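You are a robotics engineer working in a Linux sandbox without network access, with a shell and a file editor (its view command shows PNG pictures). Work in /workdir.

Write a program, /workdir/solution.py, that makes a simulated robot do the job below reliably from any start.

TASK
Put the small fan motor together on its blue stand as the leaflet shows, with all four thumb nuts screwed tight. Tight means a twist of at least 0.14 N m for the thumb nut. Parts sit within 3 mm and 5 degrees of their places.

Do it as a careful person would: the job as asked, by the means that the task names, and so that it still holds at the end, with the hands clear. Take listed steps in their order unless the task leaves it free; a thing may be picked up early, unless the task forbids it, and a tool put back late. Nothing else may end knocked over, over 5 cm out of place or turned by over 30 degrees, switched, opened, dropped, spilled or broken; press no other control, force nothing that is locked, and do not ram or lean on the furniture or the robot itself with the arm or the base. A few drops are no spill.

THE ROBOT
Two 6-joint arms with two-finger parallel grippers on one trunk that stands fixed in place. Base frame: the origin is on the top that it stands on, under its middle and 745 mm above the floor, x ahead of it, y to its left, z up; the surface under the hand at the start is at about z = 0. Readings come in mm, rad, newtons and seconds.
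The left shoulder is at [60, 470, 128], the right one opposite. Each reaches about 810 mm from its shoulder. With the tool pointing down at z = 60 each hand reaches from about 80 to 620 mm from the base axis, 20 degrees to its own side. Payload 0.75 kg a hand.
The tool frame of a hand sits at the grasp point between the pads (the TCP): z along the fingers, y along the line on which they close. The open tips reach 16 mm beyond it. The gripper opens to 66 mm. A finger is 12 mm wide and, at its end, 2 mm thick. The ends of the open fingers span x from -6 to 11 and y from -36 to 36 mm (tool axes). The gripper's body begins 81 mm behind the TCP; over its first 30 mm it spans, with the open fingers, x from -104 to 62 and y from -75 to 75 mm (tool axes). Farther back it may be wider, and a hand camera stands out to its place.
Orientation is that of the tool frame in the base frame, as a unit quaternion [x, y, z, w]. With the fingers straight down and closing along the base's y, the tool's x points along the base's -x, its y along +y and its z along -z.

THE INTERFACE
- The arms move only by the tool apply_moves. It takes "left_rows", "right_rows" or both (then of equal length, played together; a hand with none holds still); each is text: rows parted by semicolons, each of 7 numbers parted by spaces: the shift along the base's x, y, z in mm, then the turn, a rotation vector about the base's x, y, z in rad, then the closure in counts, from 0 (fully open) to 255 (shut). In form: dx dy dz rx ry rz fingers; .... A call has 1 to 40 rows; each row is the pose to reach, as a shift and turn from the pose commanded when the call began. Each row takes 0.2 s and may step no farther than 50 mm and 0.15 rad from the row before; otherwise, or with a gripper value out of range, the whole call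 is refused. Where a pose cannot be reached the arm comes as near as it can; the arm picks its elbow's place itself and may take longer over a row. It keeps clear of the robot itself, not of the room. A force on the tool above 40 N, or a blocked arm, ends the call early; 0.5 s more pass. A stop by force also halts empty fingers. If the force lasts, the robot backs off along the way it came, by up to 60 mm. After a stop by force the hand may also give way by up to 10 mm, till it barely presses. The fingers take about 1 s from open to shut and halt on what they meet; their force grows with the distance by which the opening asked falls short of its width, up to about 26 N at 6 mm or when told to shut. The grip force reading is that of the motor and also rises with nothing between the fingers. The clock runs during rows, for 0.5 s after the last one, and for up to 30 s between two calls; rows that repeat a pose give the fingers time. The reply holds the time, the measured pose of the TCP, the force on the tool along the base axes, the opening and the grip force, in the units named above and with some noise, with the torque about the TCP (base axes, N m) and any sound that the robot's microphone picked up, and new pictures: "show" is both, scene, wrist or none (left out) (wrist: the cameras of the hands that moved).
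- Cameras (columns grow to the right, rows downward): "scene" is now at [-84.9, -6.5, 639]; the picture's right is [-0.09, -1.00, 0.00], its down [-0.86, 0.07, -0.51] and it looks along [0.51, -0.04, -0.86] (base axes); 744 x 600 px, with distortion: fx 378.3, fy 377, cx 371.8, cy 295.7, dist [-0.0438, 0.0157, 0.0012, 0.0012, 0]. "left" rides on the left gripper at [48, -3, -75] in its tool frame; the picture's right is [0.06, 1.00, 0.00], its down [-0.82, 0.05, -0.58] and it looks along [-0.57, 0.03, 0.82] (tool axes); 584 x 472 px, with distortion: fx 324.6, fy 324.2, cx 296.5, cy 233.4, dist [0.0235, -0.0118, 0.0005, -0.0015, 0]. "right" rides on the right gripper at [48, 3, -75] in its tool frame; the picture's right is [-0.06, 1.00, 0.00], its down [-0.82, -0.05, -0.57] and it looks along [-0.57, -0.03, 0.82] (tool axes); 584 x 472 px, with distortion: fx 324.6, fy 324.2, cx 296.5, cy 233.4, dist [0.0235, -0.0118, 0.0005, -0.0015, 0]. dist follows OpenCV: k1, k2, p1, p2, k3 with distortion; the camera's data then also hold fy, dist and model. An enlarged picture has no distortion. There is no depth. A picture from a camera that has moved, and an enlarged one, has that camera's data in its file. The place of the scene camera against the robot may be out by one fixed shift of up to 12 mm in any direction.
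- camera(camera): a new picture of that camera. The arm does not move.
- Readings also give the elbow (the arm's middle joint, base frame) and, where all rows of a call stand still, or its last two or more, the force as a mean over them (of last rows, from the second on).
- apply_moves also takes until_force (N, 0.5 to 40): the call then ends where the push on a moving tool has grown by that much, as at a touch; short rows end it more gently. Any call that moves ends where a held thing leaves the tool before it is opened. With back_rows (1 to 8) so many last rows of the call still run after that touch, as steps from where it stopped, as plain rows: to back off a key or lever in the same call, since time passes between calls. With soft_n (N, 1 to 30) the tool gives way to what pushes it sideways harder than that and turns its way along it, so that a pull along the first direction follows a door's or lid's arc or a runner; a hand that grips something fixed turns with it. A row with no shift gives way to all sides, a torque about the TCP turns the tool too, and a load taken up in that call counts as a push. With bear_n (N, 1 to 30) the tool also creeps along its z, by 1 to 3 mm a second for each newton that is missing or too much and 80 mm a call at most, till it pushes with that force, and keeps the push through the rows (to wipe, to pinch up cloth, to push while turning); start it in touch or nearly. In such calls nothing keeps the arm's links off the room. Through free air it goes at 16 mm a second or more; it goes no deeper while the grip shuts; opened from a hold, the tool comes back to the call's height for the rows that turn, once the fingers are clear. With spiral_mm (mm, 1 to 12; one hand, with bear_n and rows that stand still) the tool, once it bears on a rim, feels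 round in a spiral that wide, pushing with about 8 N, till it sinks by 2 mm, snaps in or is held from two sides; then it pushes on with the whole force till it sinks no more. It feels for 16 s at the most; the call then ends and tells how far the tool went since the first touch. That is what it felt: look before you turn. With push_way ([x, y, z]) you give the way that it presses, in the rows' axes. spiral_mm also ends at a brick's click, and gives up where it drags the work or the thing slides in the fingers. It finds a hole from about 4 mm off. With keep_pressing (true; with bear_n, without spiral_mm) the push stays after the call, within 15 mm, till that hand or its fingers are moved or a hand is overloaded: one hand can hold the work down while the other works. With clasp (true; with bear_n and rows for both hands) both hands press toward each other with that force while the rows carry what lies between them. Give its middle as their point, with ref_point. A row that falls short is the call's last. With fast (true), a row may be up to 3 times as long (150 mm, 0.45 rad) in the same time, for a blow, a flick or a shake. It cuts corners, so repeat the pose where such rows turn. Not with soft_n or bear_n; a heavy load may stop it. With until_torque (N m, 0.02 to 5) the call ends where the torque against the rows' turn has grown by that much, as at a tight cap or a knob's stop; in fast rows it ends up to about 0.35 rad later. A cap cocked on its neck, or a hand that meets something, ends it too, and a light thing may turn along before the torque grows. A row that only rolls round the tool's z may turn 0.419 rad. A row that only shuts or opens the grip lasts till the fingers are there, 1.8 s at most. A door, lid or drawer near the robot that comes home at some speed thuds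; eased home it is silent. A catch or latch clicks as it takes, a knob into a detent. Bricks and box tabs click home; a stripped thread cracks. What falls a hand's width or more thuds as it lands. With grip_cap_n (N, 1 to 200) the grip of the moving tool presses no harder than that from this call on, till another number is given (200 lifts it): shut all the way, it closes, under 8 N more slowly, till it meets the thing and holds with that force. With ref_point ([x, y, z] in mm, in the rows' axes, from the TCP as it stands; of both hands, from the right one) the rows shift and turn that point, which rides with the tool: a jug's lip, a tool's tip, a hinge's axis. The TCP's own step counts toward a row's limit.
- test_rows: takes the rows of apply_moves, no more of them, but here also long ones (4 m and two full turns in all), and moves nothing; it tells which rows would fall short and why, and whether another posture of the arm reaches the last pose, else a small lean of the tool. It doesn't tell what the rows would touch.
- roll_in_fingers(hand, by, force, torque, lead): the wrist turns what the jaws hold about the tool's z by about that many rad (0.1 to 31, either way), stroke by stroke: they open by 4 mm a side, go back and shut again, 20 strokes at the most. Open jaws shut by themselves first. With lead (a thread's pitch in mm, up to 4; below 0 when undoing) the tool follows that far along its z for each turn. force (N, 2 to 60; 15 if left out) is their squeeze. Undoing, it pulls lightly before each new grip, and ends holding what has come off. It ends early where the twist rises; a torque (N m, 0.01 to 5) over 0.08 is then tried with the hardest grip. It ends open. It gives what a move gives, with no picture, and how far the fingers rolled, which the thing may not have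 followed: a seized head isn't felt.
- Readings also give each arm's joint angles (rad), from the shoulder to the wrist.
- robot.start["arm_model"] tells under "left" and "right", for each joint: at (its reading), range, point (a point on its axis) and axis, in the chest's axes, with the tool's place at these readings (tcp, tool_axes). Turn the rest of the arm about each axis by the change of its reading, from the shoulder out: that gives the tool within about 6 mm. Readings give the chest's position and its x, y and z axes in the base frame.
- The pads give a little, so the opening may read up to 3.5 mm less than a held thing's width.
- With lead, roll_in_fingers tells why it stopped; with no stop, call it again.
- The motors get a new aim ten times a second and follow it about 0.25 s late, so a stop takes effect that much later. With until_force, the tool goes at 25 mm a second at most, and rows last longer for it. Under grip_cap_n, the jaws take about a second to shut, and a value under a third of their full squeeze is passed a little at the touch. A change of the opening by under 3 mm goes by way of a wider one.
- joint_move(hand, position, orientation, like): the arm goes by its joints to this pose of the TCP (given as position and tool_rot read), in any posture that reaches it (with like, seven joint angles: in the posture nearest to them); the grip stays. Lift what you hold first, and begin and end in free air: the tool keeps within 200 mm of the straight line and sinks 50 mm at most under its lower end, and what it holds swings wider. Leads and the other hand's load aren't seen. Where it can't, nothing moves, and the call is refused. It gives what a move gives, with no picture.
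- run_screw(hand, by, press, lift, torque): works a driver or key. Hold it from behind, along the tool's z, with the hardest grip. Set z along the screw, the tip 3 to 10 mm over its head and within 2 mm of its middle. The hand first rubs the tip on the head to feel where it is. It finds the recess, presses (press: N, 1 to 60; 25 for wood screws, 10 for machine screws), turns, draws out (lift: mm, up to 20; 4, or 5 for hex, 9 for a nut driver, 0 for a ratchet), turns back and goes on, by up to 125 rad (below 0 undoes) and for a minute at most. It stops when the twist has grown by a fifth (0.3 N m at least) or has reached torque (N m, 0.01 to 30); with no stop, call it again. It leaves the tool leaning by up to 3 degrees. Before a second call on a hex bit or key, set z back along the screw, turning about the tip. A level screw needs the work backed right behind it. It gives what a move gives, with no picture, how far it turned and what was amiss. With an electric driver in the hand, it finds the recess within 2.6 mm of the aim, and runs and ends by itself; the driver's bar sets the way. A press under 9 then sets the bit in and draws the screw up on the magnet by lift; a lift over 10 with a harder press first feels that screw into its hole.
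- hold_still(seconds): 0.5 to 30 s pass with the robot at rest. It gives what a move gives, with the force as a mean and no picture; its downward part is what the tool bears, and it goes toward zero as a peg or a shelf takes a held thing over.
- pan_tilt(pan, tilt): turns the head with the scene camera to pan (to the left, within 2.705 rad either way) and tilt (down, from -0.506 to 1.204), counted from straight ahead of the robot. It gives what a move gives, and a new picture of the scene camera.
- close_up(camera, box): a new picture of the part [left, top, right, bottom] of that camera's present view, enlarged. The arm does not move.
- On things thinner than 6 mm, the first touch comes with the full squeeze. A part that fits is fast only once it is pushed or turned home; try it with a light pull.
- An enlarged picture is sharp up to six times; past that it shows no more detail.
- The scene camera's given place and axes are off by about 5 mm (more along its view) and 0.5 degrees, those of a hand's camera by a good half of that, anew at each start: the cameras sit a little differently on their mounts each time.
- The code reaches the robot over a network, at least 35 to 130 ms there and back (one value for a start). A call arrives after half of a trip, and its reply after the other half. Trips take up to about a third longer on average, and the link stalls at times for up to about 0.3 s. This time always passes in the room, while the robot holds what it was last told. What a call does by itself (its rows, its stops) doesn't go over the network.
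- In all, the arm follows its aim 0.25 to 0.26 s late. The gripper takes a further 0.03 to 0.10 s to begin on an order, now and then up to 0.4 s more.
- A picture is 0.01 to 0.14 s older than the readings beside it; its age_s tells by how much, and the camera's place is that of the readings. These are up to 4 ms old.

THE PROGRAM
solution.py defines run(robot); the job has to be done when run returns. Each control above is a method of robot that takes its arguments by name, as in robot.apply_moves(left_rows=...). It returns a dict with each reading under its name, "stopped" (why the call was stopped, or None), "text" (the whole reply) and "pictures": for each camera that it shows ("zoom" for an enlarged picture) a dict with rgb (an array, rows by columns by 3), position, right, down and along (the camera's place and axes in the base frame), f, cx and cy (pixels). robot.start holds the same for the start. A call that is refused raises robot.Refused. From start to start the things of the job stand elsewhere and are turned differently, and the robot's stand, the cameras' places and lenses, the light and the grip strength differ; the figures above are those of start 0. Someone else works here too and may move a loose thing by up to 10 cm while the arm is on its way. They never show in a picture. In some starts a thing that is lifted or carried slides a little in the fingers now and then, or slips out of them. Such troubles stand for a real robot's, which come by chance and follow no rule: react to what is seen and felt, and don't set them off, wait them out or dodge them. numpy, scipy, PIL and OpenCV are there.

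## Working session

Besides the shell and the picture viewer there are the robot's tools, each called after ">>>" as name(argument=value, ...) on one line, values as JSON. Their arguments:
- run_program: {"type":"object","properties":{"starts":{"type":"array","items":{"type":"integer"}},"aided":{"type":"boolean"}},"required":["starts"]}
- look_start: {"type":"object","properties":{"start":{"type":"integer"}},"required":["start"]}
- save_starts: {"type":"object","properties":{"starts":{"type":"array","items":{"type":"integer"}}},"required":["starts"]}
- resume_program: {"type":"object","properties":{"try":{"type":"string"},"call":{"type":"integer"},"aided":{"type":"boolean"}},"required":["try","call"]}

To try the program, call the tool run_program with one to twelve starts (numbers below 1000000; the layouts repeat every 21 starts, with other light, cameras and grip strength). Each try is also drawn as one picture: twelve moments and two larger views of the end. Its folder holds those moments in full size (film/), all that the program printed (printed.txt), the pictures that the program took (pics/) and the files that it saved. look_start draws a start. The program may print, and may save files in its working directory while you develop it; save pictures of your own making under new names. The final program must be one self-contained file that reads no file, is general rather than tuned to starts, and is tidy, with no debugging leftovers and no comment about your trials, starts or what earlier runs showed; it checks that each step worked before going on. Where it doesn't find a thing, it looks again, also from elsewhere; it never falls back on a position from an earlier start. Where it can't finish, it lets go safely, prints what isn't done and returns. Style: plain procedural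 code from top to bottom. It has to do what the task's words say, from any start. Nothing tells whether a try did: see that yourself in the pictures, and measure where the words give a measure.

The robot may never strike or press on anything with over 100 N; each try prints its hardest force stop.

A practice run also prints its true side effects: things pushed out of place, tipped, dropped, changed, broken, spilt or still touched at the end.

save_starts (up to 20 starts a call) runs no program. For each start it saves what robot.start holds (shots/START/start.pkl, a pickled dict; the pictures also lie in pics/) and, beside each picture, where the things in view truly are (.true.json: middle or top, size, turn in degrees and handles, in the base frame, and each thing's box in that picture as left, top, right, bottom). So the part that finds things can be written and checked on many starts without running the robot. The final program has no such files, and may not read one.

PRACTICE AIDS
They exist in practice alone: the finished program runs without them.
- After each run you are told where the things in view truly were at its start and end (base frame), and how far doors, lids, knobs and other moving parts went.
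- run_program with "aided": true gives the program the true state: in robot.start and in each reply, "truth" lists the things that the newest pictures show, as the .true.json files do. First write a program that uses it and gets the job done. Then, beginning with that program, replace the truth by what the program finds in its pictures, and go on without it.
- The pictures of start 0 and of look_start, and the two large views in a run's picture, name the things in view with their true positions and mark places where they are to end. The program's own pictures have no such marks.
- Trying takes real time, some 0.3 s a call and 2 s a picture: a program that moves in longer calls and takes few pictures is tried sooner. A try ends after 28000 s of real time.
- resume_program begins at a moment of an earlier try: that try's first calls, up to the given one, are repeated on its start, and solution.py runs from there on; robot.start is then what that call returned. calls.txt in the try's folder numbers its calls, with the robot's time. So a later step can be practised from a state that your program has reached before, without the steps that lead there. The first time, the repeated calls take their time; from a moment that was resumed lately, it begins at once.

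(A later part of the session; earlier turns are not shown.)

View /workdir/view/a.jpg

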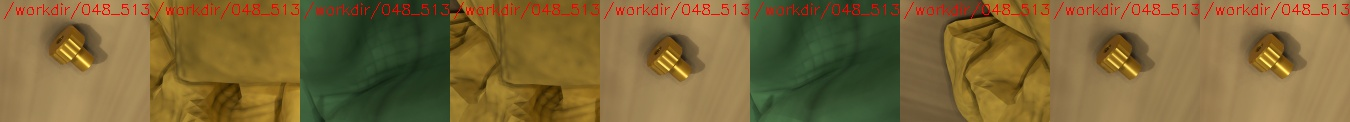

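```bash
cd /workdir && ls src dev && cat src/j_know.py
```

```text
dev:
cal.pkl
chk.py
col.pkl
dims.py
drop_test.py
extreme.py
final_044.py
final_048.py
fing.py
fp_test.py
k0.py
lay.py
lib.py
lint.py
m0.py
m1.py
nut90.py
nutlog.py
perch_test.py
plan_test.py
rec_test.py
rep.py
replay.py
shift.py
shift2.py
shift3.py
shift4.py
short.py
srch.py
sub.py
sur2.py
sur3.py
sur4.py
sur5.py
sur_test.py
t1.py
t2.py
t3.py
t4.py
t5.py
t6.py
top.py
tr.py
tw.py
x0.py
x1.py
x2.py
x3.py
x4.py
x5.py
x6.py
z.py

src:
a_base.py
b_shapes.py
c_parts.py
d_fit.py
e_kin.py
f_arm.py
g_look.py
h_room.py
i_plan.py
j_know.py
k_motor.py
l_pick.py
m_put.py
n_nut.py
p_survey.py
y_run.py
# ---------------------------------------------------------------- recognising a loose part

# The other leans, in degrees, at which a part can come to rest, and how many headings to try for each.
RESTS = {"bush": ((45, 8), (90, 9)), "ring": ((38, 8), (90, 7)), "spacer": ((50, 8), (90, 7)),
         "nut": ((73, 16), (180, 1)), "rotor": ((97, 40),), "stator": ((14, 4), (90, 11)),
         "bell": ((11, 4), (90, 22), (180, 1)), "cover": ((10, 4),), "holder": ()}
SURE, LIKELY = 0.52, 0.42


def middle_of(kind):
    return DOTS[kind][:, 2].max() / 2 * EZ


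def extent(kind):
    return np.linalg.norm(DOTS[kind] - middle_of(kind), axis=1).max()


def centre(thing):
    return carry(thing["pose"], middle_of(thing["kind"]))


def apart(a, b):
    return norm(centre(a) - centre(b))


def sunk(cell, points):
    """By how much points have to be raised to rest on the floor; what is under a high ledge lies beside it."""
    return min(10.0, (floor_at(cell, points, -2) - points[:, 2]).max())


def laid(cell, kind, R, view, point):
    """The pose with the given axes that rests on the floor, with its middle on the line of sight to a point."""
    sight, P = point - view["pose"][:3, 3], (DOTS[kind] - middle_of(kind)) @ R.T
    middles = point + np.outer(np.r_[125:-2:-1] - P[:, 2].min() - point[2], sight / sight[2])
    feet = middles + P[:, 2].min() * EZ
    middle = middles[np.argmax(feet[:, 2] < floor_at(cell, feet))]
    for _ in range(2):
        middle = middle + sight / sight[2] * sunk(cell, middle + P)
    return frame(middle - R @ middle_of(kind), R)


def tidied(kind, T):
    """The same pose in its plainest form: level if nearly so, and a round part's x in the plane of its lean."""
    middle, R = carry(T, middle_of(kind)), T[:3, :3]
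    if kind in ("bush", "ring", "spacer", "stator") and R[2, 2] < 0:
        R = R @ rot(np.pi * EX)
    if kind not in ("stator", "bell", "cover"):
        angle = lean(R) * (lean(R) > (3 if kind == "rotor" else 14) * DEG)
        R = rot(np.arctan2(R[1, 2], R[0, 2]) * (angle > 0) * EZ) @ rot(angle * EY)
    return frame(middle - R @ middle_of(kind), R)


def discounted(cell, kind, view, T, merit):
    """A pose and its merit, which is less where most of the part is out of sight, and nil inside the motor."""
    x, y, z = carry(inv(cell["stand"]) @ T, middle_of(kind)) - middle_of(kind)
    if np.hypot(x, y) < 15 and all(z < step["seat"] - 4 for step in STEPS if step["kind"] == kind):
        return T, 0.0
    facing = np.count_nonzero(outline(SHAPES[kind], carry(inv(T), view["pose"][:3, 3]))[2])
    return T, merit * min(1.0, 2.3 * len(seen_edges(SHAPES[kind], T, view)[0]) / (facing + 1))


def recognise(cell, kind, view, point, doubt, enough=0.75):
    """Finds how a part lies near a point, trying it upright first. Gives its pose and the agreement."""
    scale = view["f"] / norm(point - view["pose"][:3, 3])
    shrink = int(np.clip(scale * np.ptp(DOTS[kind], axis=0).mean() / 28, 1, 8))
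    reaches = [reach for reach in COARSE if reach <= 2 + 3 * shrink]
    spins = np.arange(6 if kind in ("stator", "bell", "cover") else 1) * 15 * DEG
    shape, best = SHAPES[kind], (frame(point), 0.0)
    for rests in (((0, 1),), RESTS[kind]):
        axes = [rot(way * EZ) @ rot(angle * DEG * EY) @ rot(spin * EZ) for angle, count in rests
                for way in np.arange(count) * 2 * np.pi / count for spin in spins if angle != 90 or not spin]
        guesses = [slide(shape, laid(cell, kind, R, view, point), view, doubt, shrink) for R in axes]
        for T, _ in sorted(guesses, key=merit_of, reverse=True)[:4]:
            T = laid(cell, kind, T[:3, :3], view, carry(T, middle_of(kind)))
            give = 0.003 if kind == "rotor" and lean(T) < 1 else 0.2
            expected = belief(T, (5, 5, view["height doubt"]), give, carry(T, middle_of(kind)))
            best = max(best, discounted(cell, kind, view, *fit(shape, T, [view], expected, reaches)), key=merit_of)
        if best[1] > enough:
            break
    return tidied(kind, best[0]), best[1]


def recognise_perched(cell, kind, view):
    """Finds how a large part has come to rest on the motor's rods or in its bore. Gives its pose and the agreement."""
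    if extent(kind) < 20:
        return frame(), 0.0
    shape, step = SHAPES[kind], next(step for step in STEPS if step["kind"] == kind)
    tilts = [0 * EZ] + [angle * way for angle in (0.2, 0.4, 0.6) for way in AROUND]
    poses = [cell["stand"] @ frame(z * EZ, rot(tilt) @ rot(spin * DEG * EZ))
             for z in np.arange(step["seat"] + 8, step["mouths"][0] + 9, 16) for tilt in tilts
             for spin in ((0, 30, 60) if PARTS[kind]["fold"] else (0,))]
    guesses = [discounted(cell, kind, view, *slide(shape, T, view, 16, 6)) for T in poses]
    return max((discounted(cell, kind, view, *fit(shape, T, [view], belief(T, 5, 0.2), COARSE))
                for T, _ in sorted(guesses, key=merit_of, reverse=True)[:10]), key=merit_of)
```

```bash
cd /workdir && cat src/p_survey.py src/y_run.py
```

```text
# ---------------------------------------------------------------- surveying the table

# The things in the order in which they are looked for, and how wide and how clear a patch of colour each makes.
PATCHES = {"stator": (50, 0.03), "cover": (80, 0.5), "bell": (56, 0.4), "holder": (30, 0.5), "nut": (20, 0.07),
           "bush": (14, 0.5), "spacer": (14, 0.45), "rotor": (28, 0.35), "ring": (26, 0.5)}
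HEAD_POSES = ((0.0, 0.8), (0.0, 1.0), (0.3, 0.85), (-0.3, 0.85))
WORK_AREA = np.array(list(itertools.product((45, 700), (-480, 560), (0, 40))), float)


def scene_mosaic(cell):
    """One sharp view of the whole work area, put together from enlarged pictures of the scene camera."""
    lens, f = cell["scene"], 1700.0
    size = np.array(lens["rgb"].shape[1::-1])
    corners = project(lens, WORK_AREA)
    low, high = corners.min(0).clip(1), np.minimum(corners.max(0), size - 1)
    tile = size * lens["f"] / f
    c = (lens["c"] - low) * f / lens["f"]
    rgb = np.zeros((*((high - low) * f / lens["f"]).astype(int)[::-1], 3), np.uint8)
    columns, rows = (np.linspace(a, b - t, int((b - a) / t / 0.95) + 1) for a, b, t in zip(low, high, tile))
    for corner in itertools.product(columns, rows):
        picture = ask(cell, "close_up", camera="scene", box=np.r_[corner, corner + tile].tolist())["pictures"]["zoom"]
        k, pixels = f / picture["f"], np.ascontiguousarray(picture["rgb"])
        M = np.array([[k, 0, c[0] - k * picture["cx"]], [0, k, c[1] - k * picture["cy"]]])
        cv2.warpAffine(pixels, M, rgb.shape[1::-1], rgb, borderMode=cv2.BORDER_TRANSPARENT)
    return {"rgb": rgb, "f": f, "c": c, "pose": lens["pose"], "screens": [], "height doubt": 1.5}


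def cropped(view, point, radius):
    """The piece of a view that shows what lies within a radius of a point."""
    half = view["f"] * radius / carry(inv(view["pose"]), point)[2]
    size = np.array(view["rgb"].shape[1::-1])
    low = np.clip(project(view, point) - half, 0, size - 32).astype(int)
    high = np.clip(project(view, point) + half, low + 32, size).astype(int)
    rgb = view["rgb"][low[1]:high[1], low[0]:high[0]]
    return {"rgb": rgb, "image": smoothed(rgb), "c": view["c"] - low,
            **{key: view[key] for key in ("f", "pose", "screens", "height doubt")}}


def colour_chart(view):
    """The view at about a pixel a mm, with masks of where it has each thing's colour, judged against the wood."""
    shrink = view["f"] / norm(at_height(view, np.divide(view["rgb"].shape[1::-1], 2), 0) - view["pose"][:3, 3])
    rgb = cv2.resize(view["rgb"], None, fx=1 / shrink, fy=1 / shrink, interpolation=cv2.INTER_AREA)
    r, g, b = cv2.split(np.log(smoothed(rgb) + 4))
    wood = (r > g) & (g > b + 0.15) & (g < b + 0.6)
    red, yellow, light = (v - np.median(v[wood] if wood.any() else v) for v in (r - g, g - b, g))
    grey, copper = yellow < -0.15, (red > 0.22) & (yellow > 0.45 * red) & (yellow < 2 * red)
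    chart = {"rgb": rgb, "f": view["f"] / shrink, "c": (view["c"] + 0.5) / shrink - 0.5, "pose": view["pose"],
             "stand": (yellow < -0.33) & (red < -0.22), "leaflet": grey & (light > 0), "stator": copper, "bush": copper,
             "cover": grey & (light < -0.35), "bell": grey, "rotor": yellow < -0.12, "ring": yellow < -0.07,
             "nut": (yellow > 0.4) & (yellow > 2.2 * red), "spacer": (red > 0.35) & (yellow < 0.3 * red),
             "holder": (red > 0.07) & (red < 0.3) & (yellow < 2 * red), "strange": np.hypot(red, yellow) > 0.14}
    chart["odd"] = chart["strange"] | (np.abs(light - cv2.blur(light, (41, 41))) > 0.3)
    floor = at_height(chart, np.dstack(np.meshgrid(np.r_[2:r.shape[1]:4], np.r_[2:r.shape[0]:4])), 20)
    free = ((floor > WORK_AREA[0]) & (floor < WORK_AREA[-1])).all(2)
    free &= ~hidden(floor.reshape(-1, 3), view["pose"][:3, 3], view["screens"]).reshape(free.shape)
    chart["free"] = cv2.resize(np.uint8(free), r.shape[::-1], interpolation=cv2.INTER_NEAREST)
    for at in SHOULDER.values():
        blot(chart, OWN_DOTS[np.linalg.norm(OWN_DOTS - at, axis=1) < 200])
    return chart


def blot(chart, points):
    """Marks what a thing covers in the chart as accounted for."""
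    points = points[carry(inv(chart["pose"]), points)[:, 2] > 20]
    if len(points):
        hull = cv2.convexHull(project(chart, points).astype(np.int32))
        cv2.fillConvexPoly(chart["free"], hull, 0)
        cv2.polylines(chart["free"], [hull], True, 0, 3)


def opened(mask, size):
    return cv2.morphologyEx(np.uint8(mask), cv2.MORPH_OPEN, np.ones((size, size), np.uint8))


def patches(chart, kind, size, most):
    """The pixels at which there are patches of a thing's colour and about its size, the clearest first."""
    labels = cv2.connectedComponents(np.uint8(chart[kind]))[1]
    core = opened(chart[kind], int(1.6 * size))
    too_large = cv2.dilate(core, np.ones((size, size), np.uint8)) * np.isin(labels, labels[core > 0])
    mask = np.float32(chart[kind] * chart["free"] * (1 - 0.8 * too_large))
    heat, pixels = cv2.blur(mask, (size, size)) - cv2.blur(mask, (2 * size, 2 * size)), []
    while len(pixels) < most and heat.max() > 0.05:
        pixels.append(cv2.minMaxLoc(heat)[3])
        cv2.circle(heat, pixels[-1], int(0.85 * size), 0, -1)
    return pixels


def stands_out(chart, kind, T):
    """By how much more of a thing's outline than of its surroundings has the thing's colour."""
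    inside = np.zeros_like(chart["free"])
    points = DOTS[kind][DOTS[kind][:, 2] < 50]
    cv2.fillConvexPoly(inside, cv2.convexHull(project(chart, carry(T, points)).astype(np.int32)), 1)
    around = (cv2.dilate(inside, np.ones((13, 13), np.uint8)) - inside) * chart["free"]
    return chart[kind][inside > 0].sum() / (inside.sum() + 1) - chart[kind][around > 0].sum() / (around.sum() + 1)


def mistrust(cell, thing):
    """How much less a find counts for where a closer look has shown nothing before."""
    return 0.06 * sum(other["kind"] == thing["kind"] and apart(thing, other) < 30 for other in cell["mistakes"])


def make_out(cell, view, chart, kind, by_colour):
    """The lacking things of a kind that a view shows. One that hasn't its own colour must show its shape very well."""
    found, count, (size, clearness) = [], lacking(cell, kind), PATCHES[kind]
    for pixel in patches(chart, kind if by_colour else "odd", size, count + 14) if count else []:
        if sum(thing["agreement"] > SURE for thing in found) < count:
            point, doubt = at_height(chart, pixel, 22), 36 if kind == "rotor" else 6 + size / 4
            near = cropped(view, point, 1.3 * extent(kind) + 2 * doubt)
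            T, agreement = recognise(cell, kind, near, point, doubt, 0.65)
            thing = {"kind": kind, "pose": T}
            agreement -= mistrust(cell, thing)
            credible = stands_out(chart, kind, T) > clearness if by_colour else agreement > 0.6
            stud = kind == "rotor" and lean(T) < 1 and norm((T - cell["stand"])[:2, 3]) < 70
            found.append({**thing, "agreement": agreement * (credible and not stud)})
            found = [a for a in found
                     if not any(b["agreement"] > a["agreement"] and apart(a, b) < 0.7 * size for b in found)]
    found.sort(key=lambda thing: -thing["agreement"])
    found = [thing for thing in found if thing["agreement"] > LIKELY][:count]
    for thing in found:
        blot(chart, carry(thing["pose"], DOTS[kind]))
    return found


def find_stand(cell, view, chart):
    """Finds the stand and its board. That they stand level on the table corrects the scene camera's place."""
    guesses = []
    for pixel in patches(chart, "stand", 120, 3):
        point = at_height(chart, pixel, BOARD_TOP + 16) - 16 * EZ
        near = cropped(view, point + 50 * EZ, 150)
        guesses += [(*slide(STAND, frame(point, rot(turn * DEG * EZ)), near, 40, 5), near)
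                    for turn in range(-90, 90, 6)]
    T, agreement = max((fit(STAND, T, [near], belief(T, 20, 0.2), COARSE)
                        for T, _, near in sorted(guesses, key=merit_of, reverse=True)[:3]),
                       key=merit_of, default=(None, 0))
    if agreement < LIKELY:
        raise RuntimeError("the stand is not in sight")
    cell["stand"] = levelled(T)
    view["pose"] = chart["pose"] = cell["scene"]["pose"] = cell["stand"] @ inv(T) @ view["pose"]
    whole = {**chart, "image": smoothed(chart["rgb"]), "screens": []}
    guesses = [slide(BOARD, cell["stand"] @ frame(R=rot(turn * DEG * EZ)), whole, 60)[0] for turn in (0, 90)]
    cell["board"] = levelled(max((fit(BOARD, T, [whole], belief(levelled(T), (20, 20, 0.01), (1e-4, 1e-4, 0.1)), COARSE)
                                  for T in guesses), key=merit_of)[0])


def leaflet_dots(chart):
    """Points on the leaflet, which leans back from the lower edge of the largest white patch."""
    count, labels, stats, _ = cv2.connectedComponentsWithStats(
        cv2.morphologyEx(chart["leaflet"] * chart["free"], cv2.MORPH_CLOSE, np.ones((3, 3), np.uint8)))
    if count < 2 or stats[1:, cv2.CC_STAT_WIDTH].max() < 150:
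        return np.zeros((0, 3))
    white = labels == 1 + np.argmax(stats[1:, cv2.CC_STAT_WIDTH])
    columns = np.flatnonzero(white.any(0))
    edge = at_height(chart, np.column_stack([columns, len(white) - np.argmax(white[::-1, columns], 0)]), 0)
    lines = [(a, unit(np.cross(EZ, b - a))) for a, b in zip(edge[::5], edge[len(edge) // 2::5])]
    foot = max((edge[np.abs((edge - a) @ back) < 3] for a, back in lines), key=len)
    along, middle = unit(foot[-1] - foot[0]), (foot[-1] + foot[0]) / 2
    return np.array([middle + s * along + z * (EZ + 0.52 * np.cross(EZ, along))
                     for s in np.linspace(-212, 212, 31) for z in np.linspace(0, 265, 20)])


def heap_dots(chart):
    """Points over whatever else lies about, taken to be a heap that rises from its edge."""
    depth = cv2.distanceTransform(opened(chart["strange"] * chart["free"], 24), cv2.DIST_L2, 3)
    pixels = 8 * np.argwhere(depth[::8, ::8] > 0)
    heights = np.minimum(8 + 0.9 * depth[pixels[:, 0], pixels[:, 1]], 100)
    points = at_height(chart, pixels[:, ::-1], heights[:, None])
    return points[cKDTree(OWN_DOTS).query(points)[0] > 60]


def lacking(cell, kind):
    """How many things of a kind are neither on the motor nor known to lie somewhere."""
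    known = sum(thing["kind"] == kind for thing in cell["fitted"] + cell["loose"])
    return max(1, sum(step["kind"] == kind for step in STEPS)) - known


def gather(cell, view, chart, kinds):
    """Adds the lacking things that a view shows to the loose ones."""
    for points in [cell["leaflet"]] + [carry(thing["pose"], DOTS[thing["kind"]]) for thing in cell["loose"]]:
        blot(chart, points)
    for by_colour, kind in itertools.product((True, False), kinds):
        cell["loose"] += [thing for thing in make_out(cell, behind_motor(cell, view), chart, kind, by_colour)
                          if all(apart(thing, other) > 10 for other in cell["loose"])]


def blot_motor(cell, chart):
    points = motor_dots({**cell, "fitted": cell["fitted"] + [cell["begun"]] * bool(cell["begun"])})
    blot(chart, points[(points[:, 2] > 26) & (points[:, 2] < 50)])
    blot(chart, points[points[:, 2] > 40])
    chart["free"] &= 1 - cv2.dilate(opened(chart["stand"], 5), np.ones((5, 5), np.uint8))


def follow_stand(cell):
    """Measures anew where the stand is, as it is loose. Gives the view of the motor."""
    S, begun, shape = cell["stand"], cell["begun"], motor_shape(cell)
    for _ in range(2):
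        view = enlarged(cell, "scene", cell["scene"], carry(S, 65 * EZ), 110)
        screens = placed_solids(SHAPES[begun["kind"]], home({"stand": S}, begun)) if begun else []
        T, agreement = track(shape, S, {**view, "screens": screens}, belief(S, (20, 20, 0.02), (1e-4, 1e-4, 0.2)), 25)
        draw(cell, view, shape, T, "stand")  # DEV
        log(cell, "STAND %.2f" % agreement, (T - cell["stand"])[:3, 3], "%.1f" % (heading(T) / DEG))  # DEV
        if agreement > (0.25 if norm((T - cell["stand"])[:3, 3]) < 2 else 0.38):
            cell["stand"] = levelled(T)
            return view
        wide = enlarged(cell, "scene", cell["scene"], carry(S, 65 * EZ), 200)
        T = max((slide(shape, S @ frame(R=rot(turn * DEG * EZ)), wide, 120) for turn in range(-100, 101, 5)),
                key=merit_of)[0]
        S = levelled(frame(at_height(wide, project(wide, T[:3, 3]), BOARD_TOP), T[:3, :3]))
    raise RuntimeError("the motor is not to be found")


def is_home(cell, step, T):
    """Tells whether a part sits at its place, and a nut is tight too."""
    kind, off, fold = step["kind"], inv(home(cell, step)) @ T, PARTS[step["kind"]]["fold"]
    seated = norm(off[:2, 3]) < 2 and abs(off[2, 3]) < (3 if kind == "rotor" else 2)
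    square = lean(off) < 4 * DEG and (not fold or abs(wrap(heading(off), 2 * np.pi / fold)) < 4 * DEG)
    return seated and square and (kind != "nut" or step in cell["tight"])


def check_begun(cell, view):
    """Looks whether the part that was last brought to the motor is home, or is stuck on the way."""
    step = cell["begun"]
    kind, seen = step["kind"], (frame(), 0.0)
    view = behind_motor(cell, view)
    for z in np.arange(step["seat"], step["mouths"][0] + 3, 2.5):
        T = home(cell, step, z)
        found = fit(SHAPES[kind], T, [view], belief(T, (0.15, 0.15, 1), 0.01), COARSE[3:])
        seen = found if found[1] > seen[1] + 0.03 else seen
    T, agreement = seen
    draw(cell, view, SHAPES[kind], T, "check")  # DEV
    log(cell, "CHECK", kind, "%.2f" % agreement, (T - home(cell, step))[:3, 3], "lean %.1f" % (lean(T) / DEG), "lacking", lacking(cell, kind))  # DEV
    if agreement < 0.38:
        cell["begun"] = None
    elif is_home(cell, step, T):
        cell["fitted"].append(step)
        cell["begun"] = None
    else:
        cell["loose"].append({"kind": kind, "pose": T, "on motor": True})


def portrait(cell, view):
    """The motor's picture at a pixel a mm, with a point on each pixel's line of sight."""
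    grid = np.dstack(np.meshgrid(np.r_[-85:86], np.r_[-85:86], 0))
    points = carry(cell["stand"], 55 * EZ) + grid @ view["pose"][:3, :3].T
    return np.log(sample(cv2.blur(view["image"], (3, 3)), project(view, points)) + 15), points


def see_stray(cell, view, kind):
    """Looks for a part that has fallen on the motor, where its picture has changed."""
    picture, points = portrait(cell, view)
    view, size = behind_motor(cell, view), PATCHES[kind][0]
    heat = cv2.blur(np.float32(opened(np.linalg.norm(picture - cell["portrait"], axis=2) > 0.15, 3)), (size, size))
    found = []
    while len(found) < 3 and heat.max() > 0.25:
        column, row = cv2.minMaxLoc(heat)[3]
        found.append(recognise(cell, kind, view, points[row, column], 36 if kind == "rotor" else size / 3))
        cv2.circle(heat, (column, row), size, 0, -1)
    if found:
        found.append(recognise_perched(cell, kind, view))
    T, agreement = max(found, key=merit_of, default=(frame(), 0))
    draw(cell, view, SHAPES[kind], T, "stray")  # DEV
    log(cell, "STRAY", kind, "%.2f" % agreement, carry(inv(cell["stand"]) @ T, middle_of(kind)), "lean %.0f" % (lean(T) / DEG))  # DEV
    thing = {"kind": kind, "pose": T, "on motor": True}
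    return [thing] if agreement - mistrust(cell, thing) > 0.3 else []


def survey(cell):
    """Finds with the scene camera where everything is. What it can't see is taken to lie where it lay."""
    if "stand" not in cell:
        pan, tilt = next(cell["head poses"])
        cell["scene"] = make_view(ask(cell, "pan_tilt", pan=pan, tilt=tilt)["pictures"]["scene"])
    view = scene_mosaic(cell)
    chart = colour_chart(view)
    if "stand" not in cell:
        find_stand(cell, view, chart)
    motor_view, fitted = follow_stand(cell), len(cell["fitted"])
    earlier, cell["loose"] = [thing for thing in cell["loose"] if not thing.get("on motor")], []
    if cell["begun"]:
        check_begun(cell, motor_view)
    if any(step["kind"] == "rotor" for step in cell["fitted"]):
        see_shaft(cell, motor_view)
    check_empty(cell, motor_view)  # DEV
    blot_motor(cell, chart)
    cell["leaflet"] = leaflet_dots(chart)
    gather(cell, view, chart, PATCHES)
    for thing in earlier:
        if lacking(cell, thing["kind"]) and all(apart(thing, other) > 15 for other in cell["loose"]):
            cell["loose"].append({**thing, "unseen": True})
            blot(chart, carry(thing["pose"], DOTS[thing["kind"]]))
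    blot(chart, motor_dots(cell))
    cell["heaps"] = heap_dots(chart)
    if len(cell["fitted"]) > fitted or "portrait" not in cell:
        cell["portrait"] = portrait(cell, motor_view)[0]
    elif lacking(cell, next_steps(cell)[0]["kind"]):
        cell["loose"] += see_stray(cell, motor_view, next_steps(cell)[0]["kind"])
    log_survey(cell, chart)  # DEV


def search(cell, kind):
    """Looks with the hands' cameras for a part that the scene camera doesn't show, first round the motor."""
    spots, turn = [cell["stand"][:3, 3] + step for step in ((90, 40, 0), (90, -40, 0))], next(cell["search turns"])
    for point in spots + [np.array([x, y, 0.0]) for y in (-290, -130, 0, 150, 290, 430) for x in (480, 300, 130)]:
        hand = "left" if point[1] > cell["stand"][1, 3] else "right"
        if lacking(cell, kind) and attempt(cell, watch, hand, point, turn, 240):
            view = look(cell, hand, point, 300)
            chart = colour_chart(view)
            blot_motor(cell, chart)
            gather(cell, view, chart, [kind])
            log_survey(cell, chart)  # DEV


# ---------------------------------------------------------------- the job

def new_cell(robot):
    cell = {"robot": robot, "reading": dict(robot.start), "fitted": [], "loose": [], "failed grips": [],
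            "mistakes": [], "begun": None, "tight": [], "shaft": np.zeros(2),
            "head poses": itertools.cycle(HEAD_POSES), "search turns": itertools.cycle((0.0, 0.7, -0.7))}
    for hand in SIDE:
        cell[hand] = new_arm(cell, hand)
    return cell


def calibrate(cell, hand):
    for turn, distance, tilt in ((0, 260, 20), (-0.8, 210, 30), (0.8, 210, 30), (0, 190, 10)):
        watch(cell, hand, carry(cell["stand"], 50 * EZ), turn, distance, tilt)
        sight_stand(cell, hand, 30)


def next_steps(cell):
    """The step that is due; the nuts may go on in any order."""
    steps = [step for step in STEPS if step not in cell["fitted"]]
    return steps if steps and steps[0]["kind"] == "nut" else steps[:1]


def free_hands(cell):
    """Sets down what a hand still holds and takes both arms out of the way."""
    for hand in SIDE:
        if still_holds(cell, hand):
            go_up(cell, hand)
            see_held(cell, hand, anyhow=True)
            set_down(cell, hand, plan_relay(cell, hand, next_steps(cell)))
        elif cell[hand]["holds"] or cell[hand]["width"] < opening(cell, hand) - 2:
            let_go(cell, hand)
        park(cell, hand)


def do_step(cell, steps):
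    """Fetches a part and puts it on, or first to a spot from which it can be taken better."""
    kind = steps[0]["kind"]
    if lacking(cell, kind):
        search(cell, kind)
    things = [thing for thing in cell["loose"] if thing["kind"] == kind]
    if not things:
        raise RuntimeError("no %s is to be found" % kind)
    things = ([thing for thing in things if thing.get("on motor")]
              or [thing for thing in things if not thing.get("unseen")] or things)
    if kind == "nut" and cell["begun"]:
        cell["loose"] = [thing for thing in cell["loose"] if thing is not things[0]]
        return resume_nut(cell, cell["begun"], things[0]["pose"][2, 3] - BOARD_TOP)
    options = place_options(cell, steps)
    plan = plan_pick(cell, things, options)
    thing = plan.get("thing", things[0])
    hand = plan.get("hand", "left" if centre(thing)[1] > 0 else "right")
    for _ in SIDE:
        inspect(cell, hand, thing)
        plan = plan_pick(cell, [thing], options)
        if plan["cost"] == np.inf:
            raise RuntimeError("no hand can take the %s" % kind)
        if plan["hand"] == hand:
            break
        hand = plan["hand"]
    log(cell, "PLAN", kind, {key: plan[key] for key in ("hand", "tilt", "width", "way")}, "turn %.0f cost %.0f" % (plan["turn"] / DEG, plan["cost"]))  # DEV
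    cell["loose"].sort(key=lambda other: other is thing)
    park(cell, OTHER[hand])
    pick(cell, plan)
    place = plan_place(cell, hand, steps) if plan["way"] == "direct" and holds_squarely(cell, hand) else None
    if place:
        put_on(cell, hand, *place)
    else:
        set_down(cell, hand, plan_relay(cell, hand, steps))


def work(cell):
    """Looks how far the job has got, and does what comes next."""
    free_hands(cell)
    survey(cell)
    if len(cell["fitted"]) >= STOP: return  # DEV
    untrained = [hand for hand in SIDE if len(cell[hand]["sightings"]) < 3]
    for hand in untrained:
        calibrate(cell, hand)
    if next_steps(cell) and not untrained:
        do_step(cell, next_steps(cell))


def run(robot):
    cell, tries = new_cell(robot), [0] * len(STEPS)
    while next_steps(cell) and tries[len(cell["fitted"])] < 14:
        if len(cell["fitted"]) >= STOP: break  # DEV
        tries[len(cell["fitted"])] += 1
        attempt(cell, work)
    for _ in range(3):
        attempt(cell, free_hands)
    undone = [step["kind"] for step in STEPS if step not in cell["fitted"]]
    print("Not done: " + ", ".join(undone) if undone else "The motor is together and its four nuts are tight.")
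    print(" " * 3000)  # DEV
```

```bash
cd /workdir && cat src/l_pick.py && cat dev/sur5.py dev/nut90.py && cat dev/sub.py
```

```text
# ---------------------------------------------------------------- taking a part and setting it down

def inspect(cell, hand, thing):
    """Makes sure from close by that a thing is still there, and measures how it lies."""
    kind, point = thing["kind"], centre(thing)
    watch(cell, hand, point)
    view = behind_motor(cell, look(cell, hand, point, extent(kind) + 22))
    T, agreement = track(SHAPES[kind], thing["pose"], view, belief(thing["pose"], 3, 0.1, point), 8)
    T, agreement = tidied(kind, T), agreement + 0.1 * (norm(carry(T, middle_of(kind)) - point) < 5)
    afresh = recognise(cell, kind, view, point, 18)
    if thing.get("on motor"):
        afresh = max(afresh, recognise_perched(cell, kind, view), key=merit_of)
    if afresh[1] > max(LIKELY, agreement - 0.15):
        T, agreement = afresh
    draw(cell, view, SHAPES[kind], T, "inspect")  # DEV
    log(cell, "inspect", kind, "%.2f" % agreement, point, carry(T, middle_of(kind)) - point, "lean %.0f" % (lean(T) / DEG))  # DEV
    if agreement < LIKELY:
        cell["loose"] = [other for other in cell["loose"] if other is not thing]
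        cell["mistakes"].append(thing)
        raise RuntimeError("the %s is not where it was seen" % kind)
    thing["pose"] = thing["seen"] = T
    if not thing.get("on motor"):
        off = centre(thing) - point
        T = shifted(T, -off * (norm(off[:2]) < 4))
        depth = sunk(cell, carry(T, DOTS[kind]))
        thing["pose"] = shifted(T, depth * (abs(depth) < 9) * EZ)


def see_lying(cell, hand, kind, T, doubt):
    """The pose of a part that lies within so many mm of where it was last seen."""
    middle = carry(T, middle_of(kind))
    view = behind_motor(cell, look(cell, hand, middle, extent(kind) + 4 + doubt))
    expected = belief(T, doubt / 3, 0.002 if extent(kind) < 20 else 0.02, middle)
    seen, agreement = track(SHAPES[kind], T, view, expected, doubt)
    draw(cell, view, SHAPES[kind], seen, "lying")  # DEV
    log(cell, "lying", kind, "%.2f" % agreement, carry(seen, middle_of(kind)) - middle, rotvec(seen @ inv(T)) / DEG)  # DEV
    if agreement < 0.33:
        raise RuntimeError("the %s has moved" % kind)
    return seen


def reach_round(cell, plan):
    """Brings the open fingers down round a part, in stages where the arc is slanted. Gives the part's pose."""
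    hand, kind, T = plan["hand"], plan["thing"]["kind"], plan["thing"]["seen"]
    part = PARTS[kind]
    pads = frame((part["tips"] + 4) * EZ)
    held, above = inv(plan["grasp"]) @ pads, min(20, part["height"] - part["tips"] + 4)
    aligned, room = kind in ("stator", "bell") or lean(T) > 14 * DEG, plan["width"] - part["shut"]
    travel(cell, hand, shifted(T @ plan["grasp"], 35 * EZ), plan["width"])
    T = see_lying(cell, hand, kind, T, 10)
    for tries in range(4):
        poise(cell, hand, held, T @ pads, above, tries == 0)
        T = see_lying(cell, hand, kind, T, 4)
        goal, across = T @ pads, (T @ plan["grasp"])[:3, 1]
        rates = on_arc(cell, hand, read_angles(cell, hand), held, goal[2, 3])[2][:3, 1]
        stray = rates[:2] @ across[:2] / rates[2] * across * [1, 1, 0]
        stages = 1 + int(above * norm(stray) / (0.62 * room))
        for z in np.linspace(above, 0, stages + 1)[1:]:
            steady(cell, hand, held, shifted(goal, -(z + above / stages / 3 * (room < 12)) * stray), 0.7, aligned)
            short = stroke(cell, hand, held, goal[2, 3] + z)
        if short > 1.3:
            stroke(cell, hand, held, goal[2, 3] - 2)
        T = see_lying(cell, hand, kind, T, 4)
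        off = (inv(tool_pose(cell, hand)) @ T @ pads - held)[:3, 3]
        log(cell, "at grasp", off, "depth %.1f" % ((T @ pads)[2, 3] - height_of(cell, hand, held)))  # DEV
        if np.hypot(off[0], off[2]) < (1.6 + 0.4 * tries) * (1 + (extent(kind) > 20)):
            return T
    raise RuntimeError("the fingers don't get round the %s" % kind)


def squared(kind, grip):
    """A grip as the closing pads leave it: in their middle, and with the part's sides along them."""
    middle = carry(grip, (PARTS[kind]["tips"] + 4) * EZ)
    side = unit(EY - grip[1, 2] * grip[:3, 2])
    if kind in ("stator", "bell"):
        side = max((sign * grip[:3, k] for sign in (1, -1) for k in (0, 1)), key=lambda way: way[1])
    return shifted(turned(grip, swing(side, EY), middle), -middle[1] * EY)


def pick(cell, plan):
    """Grips a part and lifts it. The grip is noted as failed until the part is up."""
    hand, kind = plan["hand"], plan["thing"]["kind"]
    arm = cell[hand]
    cell["failed grips"].append(plan["thing"]["pose"] @ plan["grasp"])
    T = reach_round(cell, plan)
    arm["grip"], arm["drift"] = squared(kind, inv(tool_pose(cell, hand)) @ T), frame()
    set_fingers(cell, hand, 0)
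    log(cell, "shut", opening(cell, hand), cell["reading"][hand + "_finger_force"])  # DEV
    if opening(cell, hand) < 4 or (abs(opening(cell, hand) - PARTS[kind]["shut"]) > 2 and plan["way"] != "rough"):
        raise RuntimeError("the fingers closed to %.1f mm on the %s" % (opening(cell, hand), kind))
    arm["holds"], cell["loose"] = kind, [thing for thing in cell["loose"] if thing is not plan["thing"]]
    go_up(cell, hand)
    see_held(cell, hand, anyhow=True)
    cell["failed grips"].pop()


def go_up(cell, hand):
    """Goes slowly straight up, at the motor till the fingers and what they hold are above it."""
    T = tool_pose(cell, hand)
    lowest = min(carry(T, TIP)[2], height_of(cell, hand, cell[hand]["grip"]) if cell[hand]["holds"] else np.inf)
    over_motor = norm((carry(T, TIP) - cell["stand"][:3, 3])[:2]) < 55
    glide(cell, hand, shifted(T, max(30, over_motor * (motor_dots(cell)[:, 2].max() + 12 - lowest)) * EZ), 7)


def let_go(cell, hand):
    """Stops pressing, opens the fingers a little and rises."""
    ease(cell, hand)
    cell[hand]["holds"] = None
    if cell[hand]["width"] < opening(cell, hand) - 2:
        set_fingers(cell, hand, opening(cell, hand) + 7, 3)
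    go_up(cell, hand)


def set_down(cell, hand, T):
    """Stands the held part on a free spot, feeling for the floor."""
    arm = cell[hand]
    travel(cell, hand, shifted(T, 30 * EZ) @ inv(arm["grip"]))
    see_held(cell, hand, anyhow=True)
    poise(cell, hand, arm["grip"], T, 8, True)
    for depth in (4, 8, 12):
        if stroke(cell, hand, arm["grip"], T[2, 3] - depth) > 2.5:
            break
    log(cell, "set down", depth, height_of(cell, hand, arm["grip"]) - T[2, 3])  # DEV
    let_go(cell, hand)


# sur5.py run first... : why is a nut not found in the mosaics that begin at these pictures
exec(open('/workdir/dev/replay.py').read())
d='/workdir/runs/'+sys.argv[1]
cell=first_survey(d);cell['fitted']=STEPS[:12];cell['loose']=[t for t in cell['loose'] if t['kind']=='holder']
import json
def pic(k):
    j=json.load(open(d+'/pics/%03d_zoom.json'%k));j['rgb']=cv2.imread(d+'/pics/%03d_zoom.png'%k)[:,:,::-1];return j
_rec=recognise;_so=stands_out
def recognise(cell,kind,view,point,doubt,enough=.75):
    T,a=_rec(cell,kind,view,point,doubt,enough)
    if a>.33: print('  ',kind,point[:2],'->',carry(T,middle_of(kind)),'%.2f lean %.0f'%(a,lean(T)/DEG),'out %.2f'%_so(chart,kind,T))
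    return T,a
for first in map(int,sys.argv[2:]):
    it=itertools.count(first);ask=lambda cell,control,**a:{'pictures':{'zoom':pic(next(it))}}
    view=scene_mosaic(cell);chart=colour_chart(view);blot_motor(cell,chart);cell['leaflet']=leaflet_dots(chart)
    print(first,[at_height(chart,p,22)[:2].astype(int).tolist() for p in patches(chart,'nut',20,4)])
    pickle.dump((cropped(view,np.array([130,80,10.]),60),{k:cell[k] for k in('stand','board','fitted')}),open('/tmp/nut%d.pkl'%first,'wb'))
    c={**cell,'loose':list(cell['loose'])};gather(c,view,chart,['nut']);print([(t['kind'],centre(t)) for t in c['loose']])
exec(open('/workdir/dev/lib.py').read())
ims=[]
for first in (1560,1597):
  view,cell=pickle.load(open('/tmp/nut%d.pkl'%first,'rb'));cell['loose']=[]
  for rests in (((73,16),(180,1)),((73,16),(90,16),(180,1))):
    RESTS['nut']=rests
    for p in ((126,80,22),(138,76,22)):
        T,a=recognise(cell,'nut',view,np.array(p,float),11,.65);print(first,len(rests),p,carry(T,middle_of('nut')),'%.2f lean %.0f'%(a,lean(T)/DEG))
        k=3;im=cv2.resize(view['rgb'][:,:,::-1],None,fx=k,fy=k,interpolation=cv2.INTER_CUBIC)
        for u,v in project(view,carry(T,seen_edges(SHAPES['nut'],T,view)[0])): cv2.circle(im,(int((u+.5)*k),int((v+.5)*k)),1,(0,255,0),-1)
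        h=im.shape[0]//2;ims.append(im[h-160:h+140,h-150:h+150])
cv2.imwrite('/workdir/view/a.jpg',np.hstack(ims[:4]))
def sub(p,*pairs):
    s=open(p).read()
    for a,b in zip(pairs[::2],pairs[1::2]):
        assert s.count(a)==1,(p,a,s.count(a))
        s=s.replace(a,b)
    open(p,'w').write(s)
```

```bash
cd /workdir && ls && ls tries | tail -30 && cat tries/048_start513/printed.txt && cat src/a_base.py
```

```text
build.py
dev
lg
mont.py
pics
runs
shots
solution.py
src
start0
viewls: cannot access 'tries': No such file or directory
cat: tries/048_start513/printed.txt: No such file or directory
```

```bash
cd /workdir && cat runs/048_start513/printed.txt; ls runs/048_start513; cat src/a_base.py; df -h . | tail -1; grep -n "lean(" src/i_plan.py src/n_nut.py src/m_put.py
```

```text
Nut tightened to about 0.17 N m.
Setback: the nut has moved
Nut tightened to about 0.16 N m.
Nut tightened to about 0.16 N m.
Setback: the left arm finds no free way
Setback: the nut has moved
Setback: the left arm finds no free way
Setback: the nut is not where it was seen
Setback: the nut is not where it was seen
Setback: the nut is not where it was seen
Setback: the nut is not where it was seen
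Setback: the nut is not where it was seen
Setback: the nut is not where it was seen
Setback: the nut is not where it was seen
Setback: the nut is not where it was seen
Setback: no nut is to be found
Nut tightened to about 0.16 N m.
Not done: nut
calls.txt
film
film.png
pics
printed.txt
solution.py
"""Puts the small fan motor together on its stand. Lengths are in mm and angles in rad."""
import contextlib
import itertools

import cv2
import numpy as np
from scipy.optimize import least_squares
from scipy.spatial import cKDTree
from scipy.spatial.transform import Rotation

DEG = np.pi / 180
EX, EY, EZ = np.eye(3)


# ---------------------------------------------------------------- poses (4 x 4 matrices)

def norm(v):
    return float(np.linalg.norm(v))


def unit(v):
    return v / (np.linalg.norm(v, axis=-1, keepdims=True) + 1e-12)


def wrap(angle, period=2 * np.pi):
    return (angle + period / 2) % period - period / 2


def rot(vector):
    return cv2.Rodrigues(np.array(vector, float))[0]


def rotvec(R):
    return Rotation.from_matrix(R[:3, :3]).as_rotvec()


def frame(p=(0, 0, 0), R=np.eye(3)):
    T = np.eye(4)
    T[:3, :3], T[:3, 3] = R, p
    return T


def inv(T):
    return frame(-T[:3, :3].T @ T[:3, 3], T[:3, :3].T)


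def carry(T, points):
    return np.asarray(points, float) @ T[:3, :3].T + T[:3, 3]


def shifted(T, step):
    return frame(step) @ T


def turned(T, vector, about):
    R = rot(vector)
    return frame(about - R @ about, R) @ T


def swing(a, b):
    """The shortest rotation vector that takes direction a to direction b."""
    axis = np.cross(a, b)
    return unit(axis) * np.arctan2(norm(axis), a @ b)


def lean(T):
    return float(np.arccos(np.clip(T[2, 2], -1, 1)))


def heading(T):
    R = rot(swing(T[:3, 2], EZ)) @ T[:3, :3]
    return float(np.arctan2(R[1, 0], R[0, 0]))


def between(A, B, share):
    return frame(A[:3, 3] + share * (B[:3, 3] - A[:3, 3]), rot(share * rotvec(B @ inv(A))) @ A[:3, :3])


/dev/vda        252G   30G   52G  36% /
src/i_plan.py:119:        if 14 < lean(thing["pose"]) / DEG < (60 if part["fold"] else 120):
```

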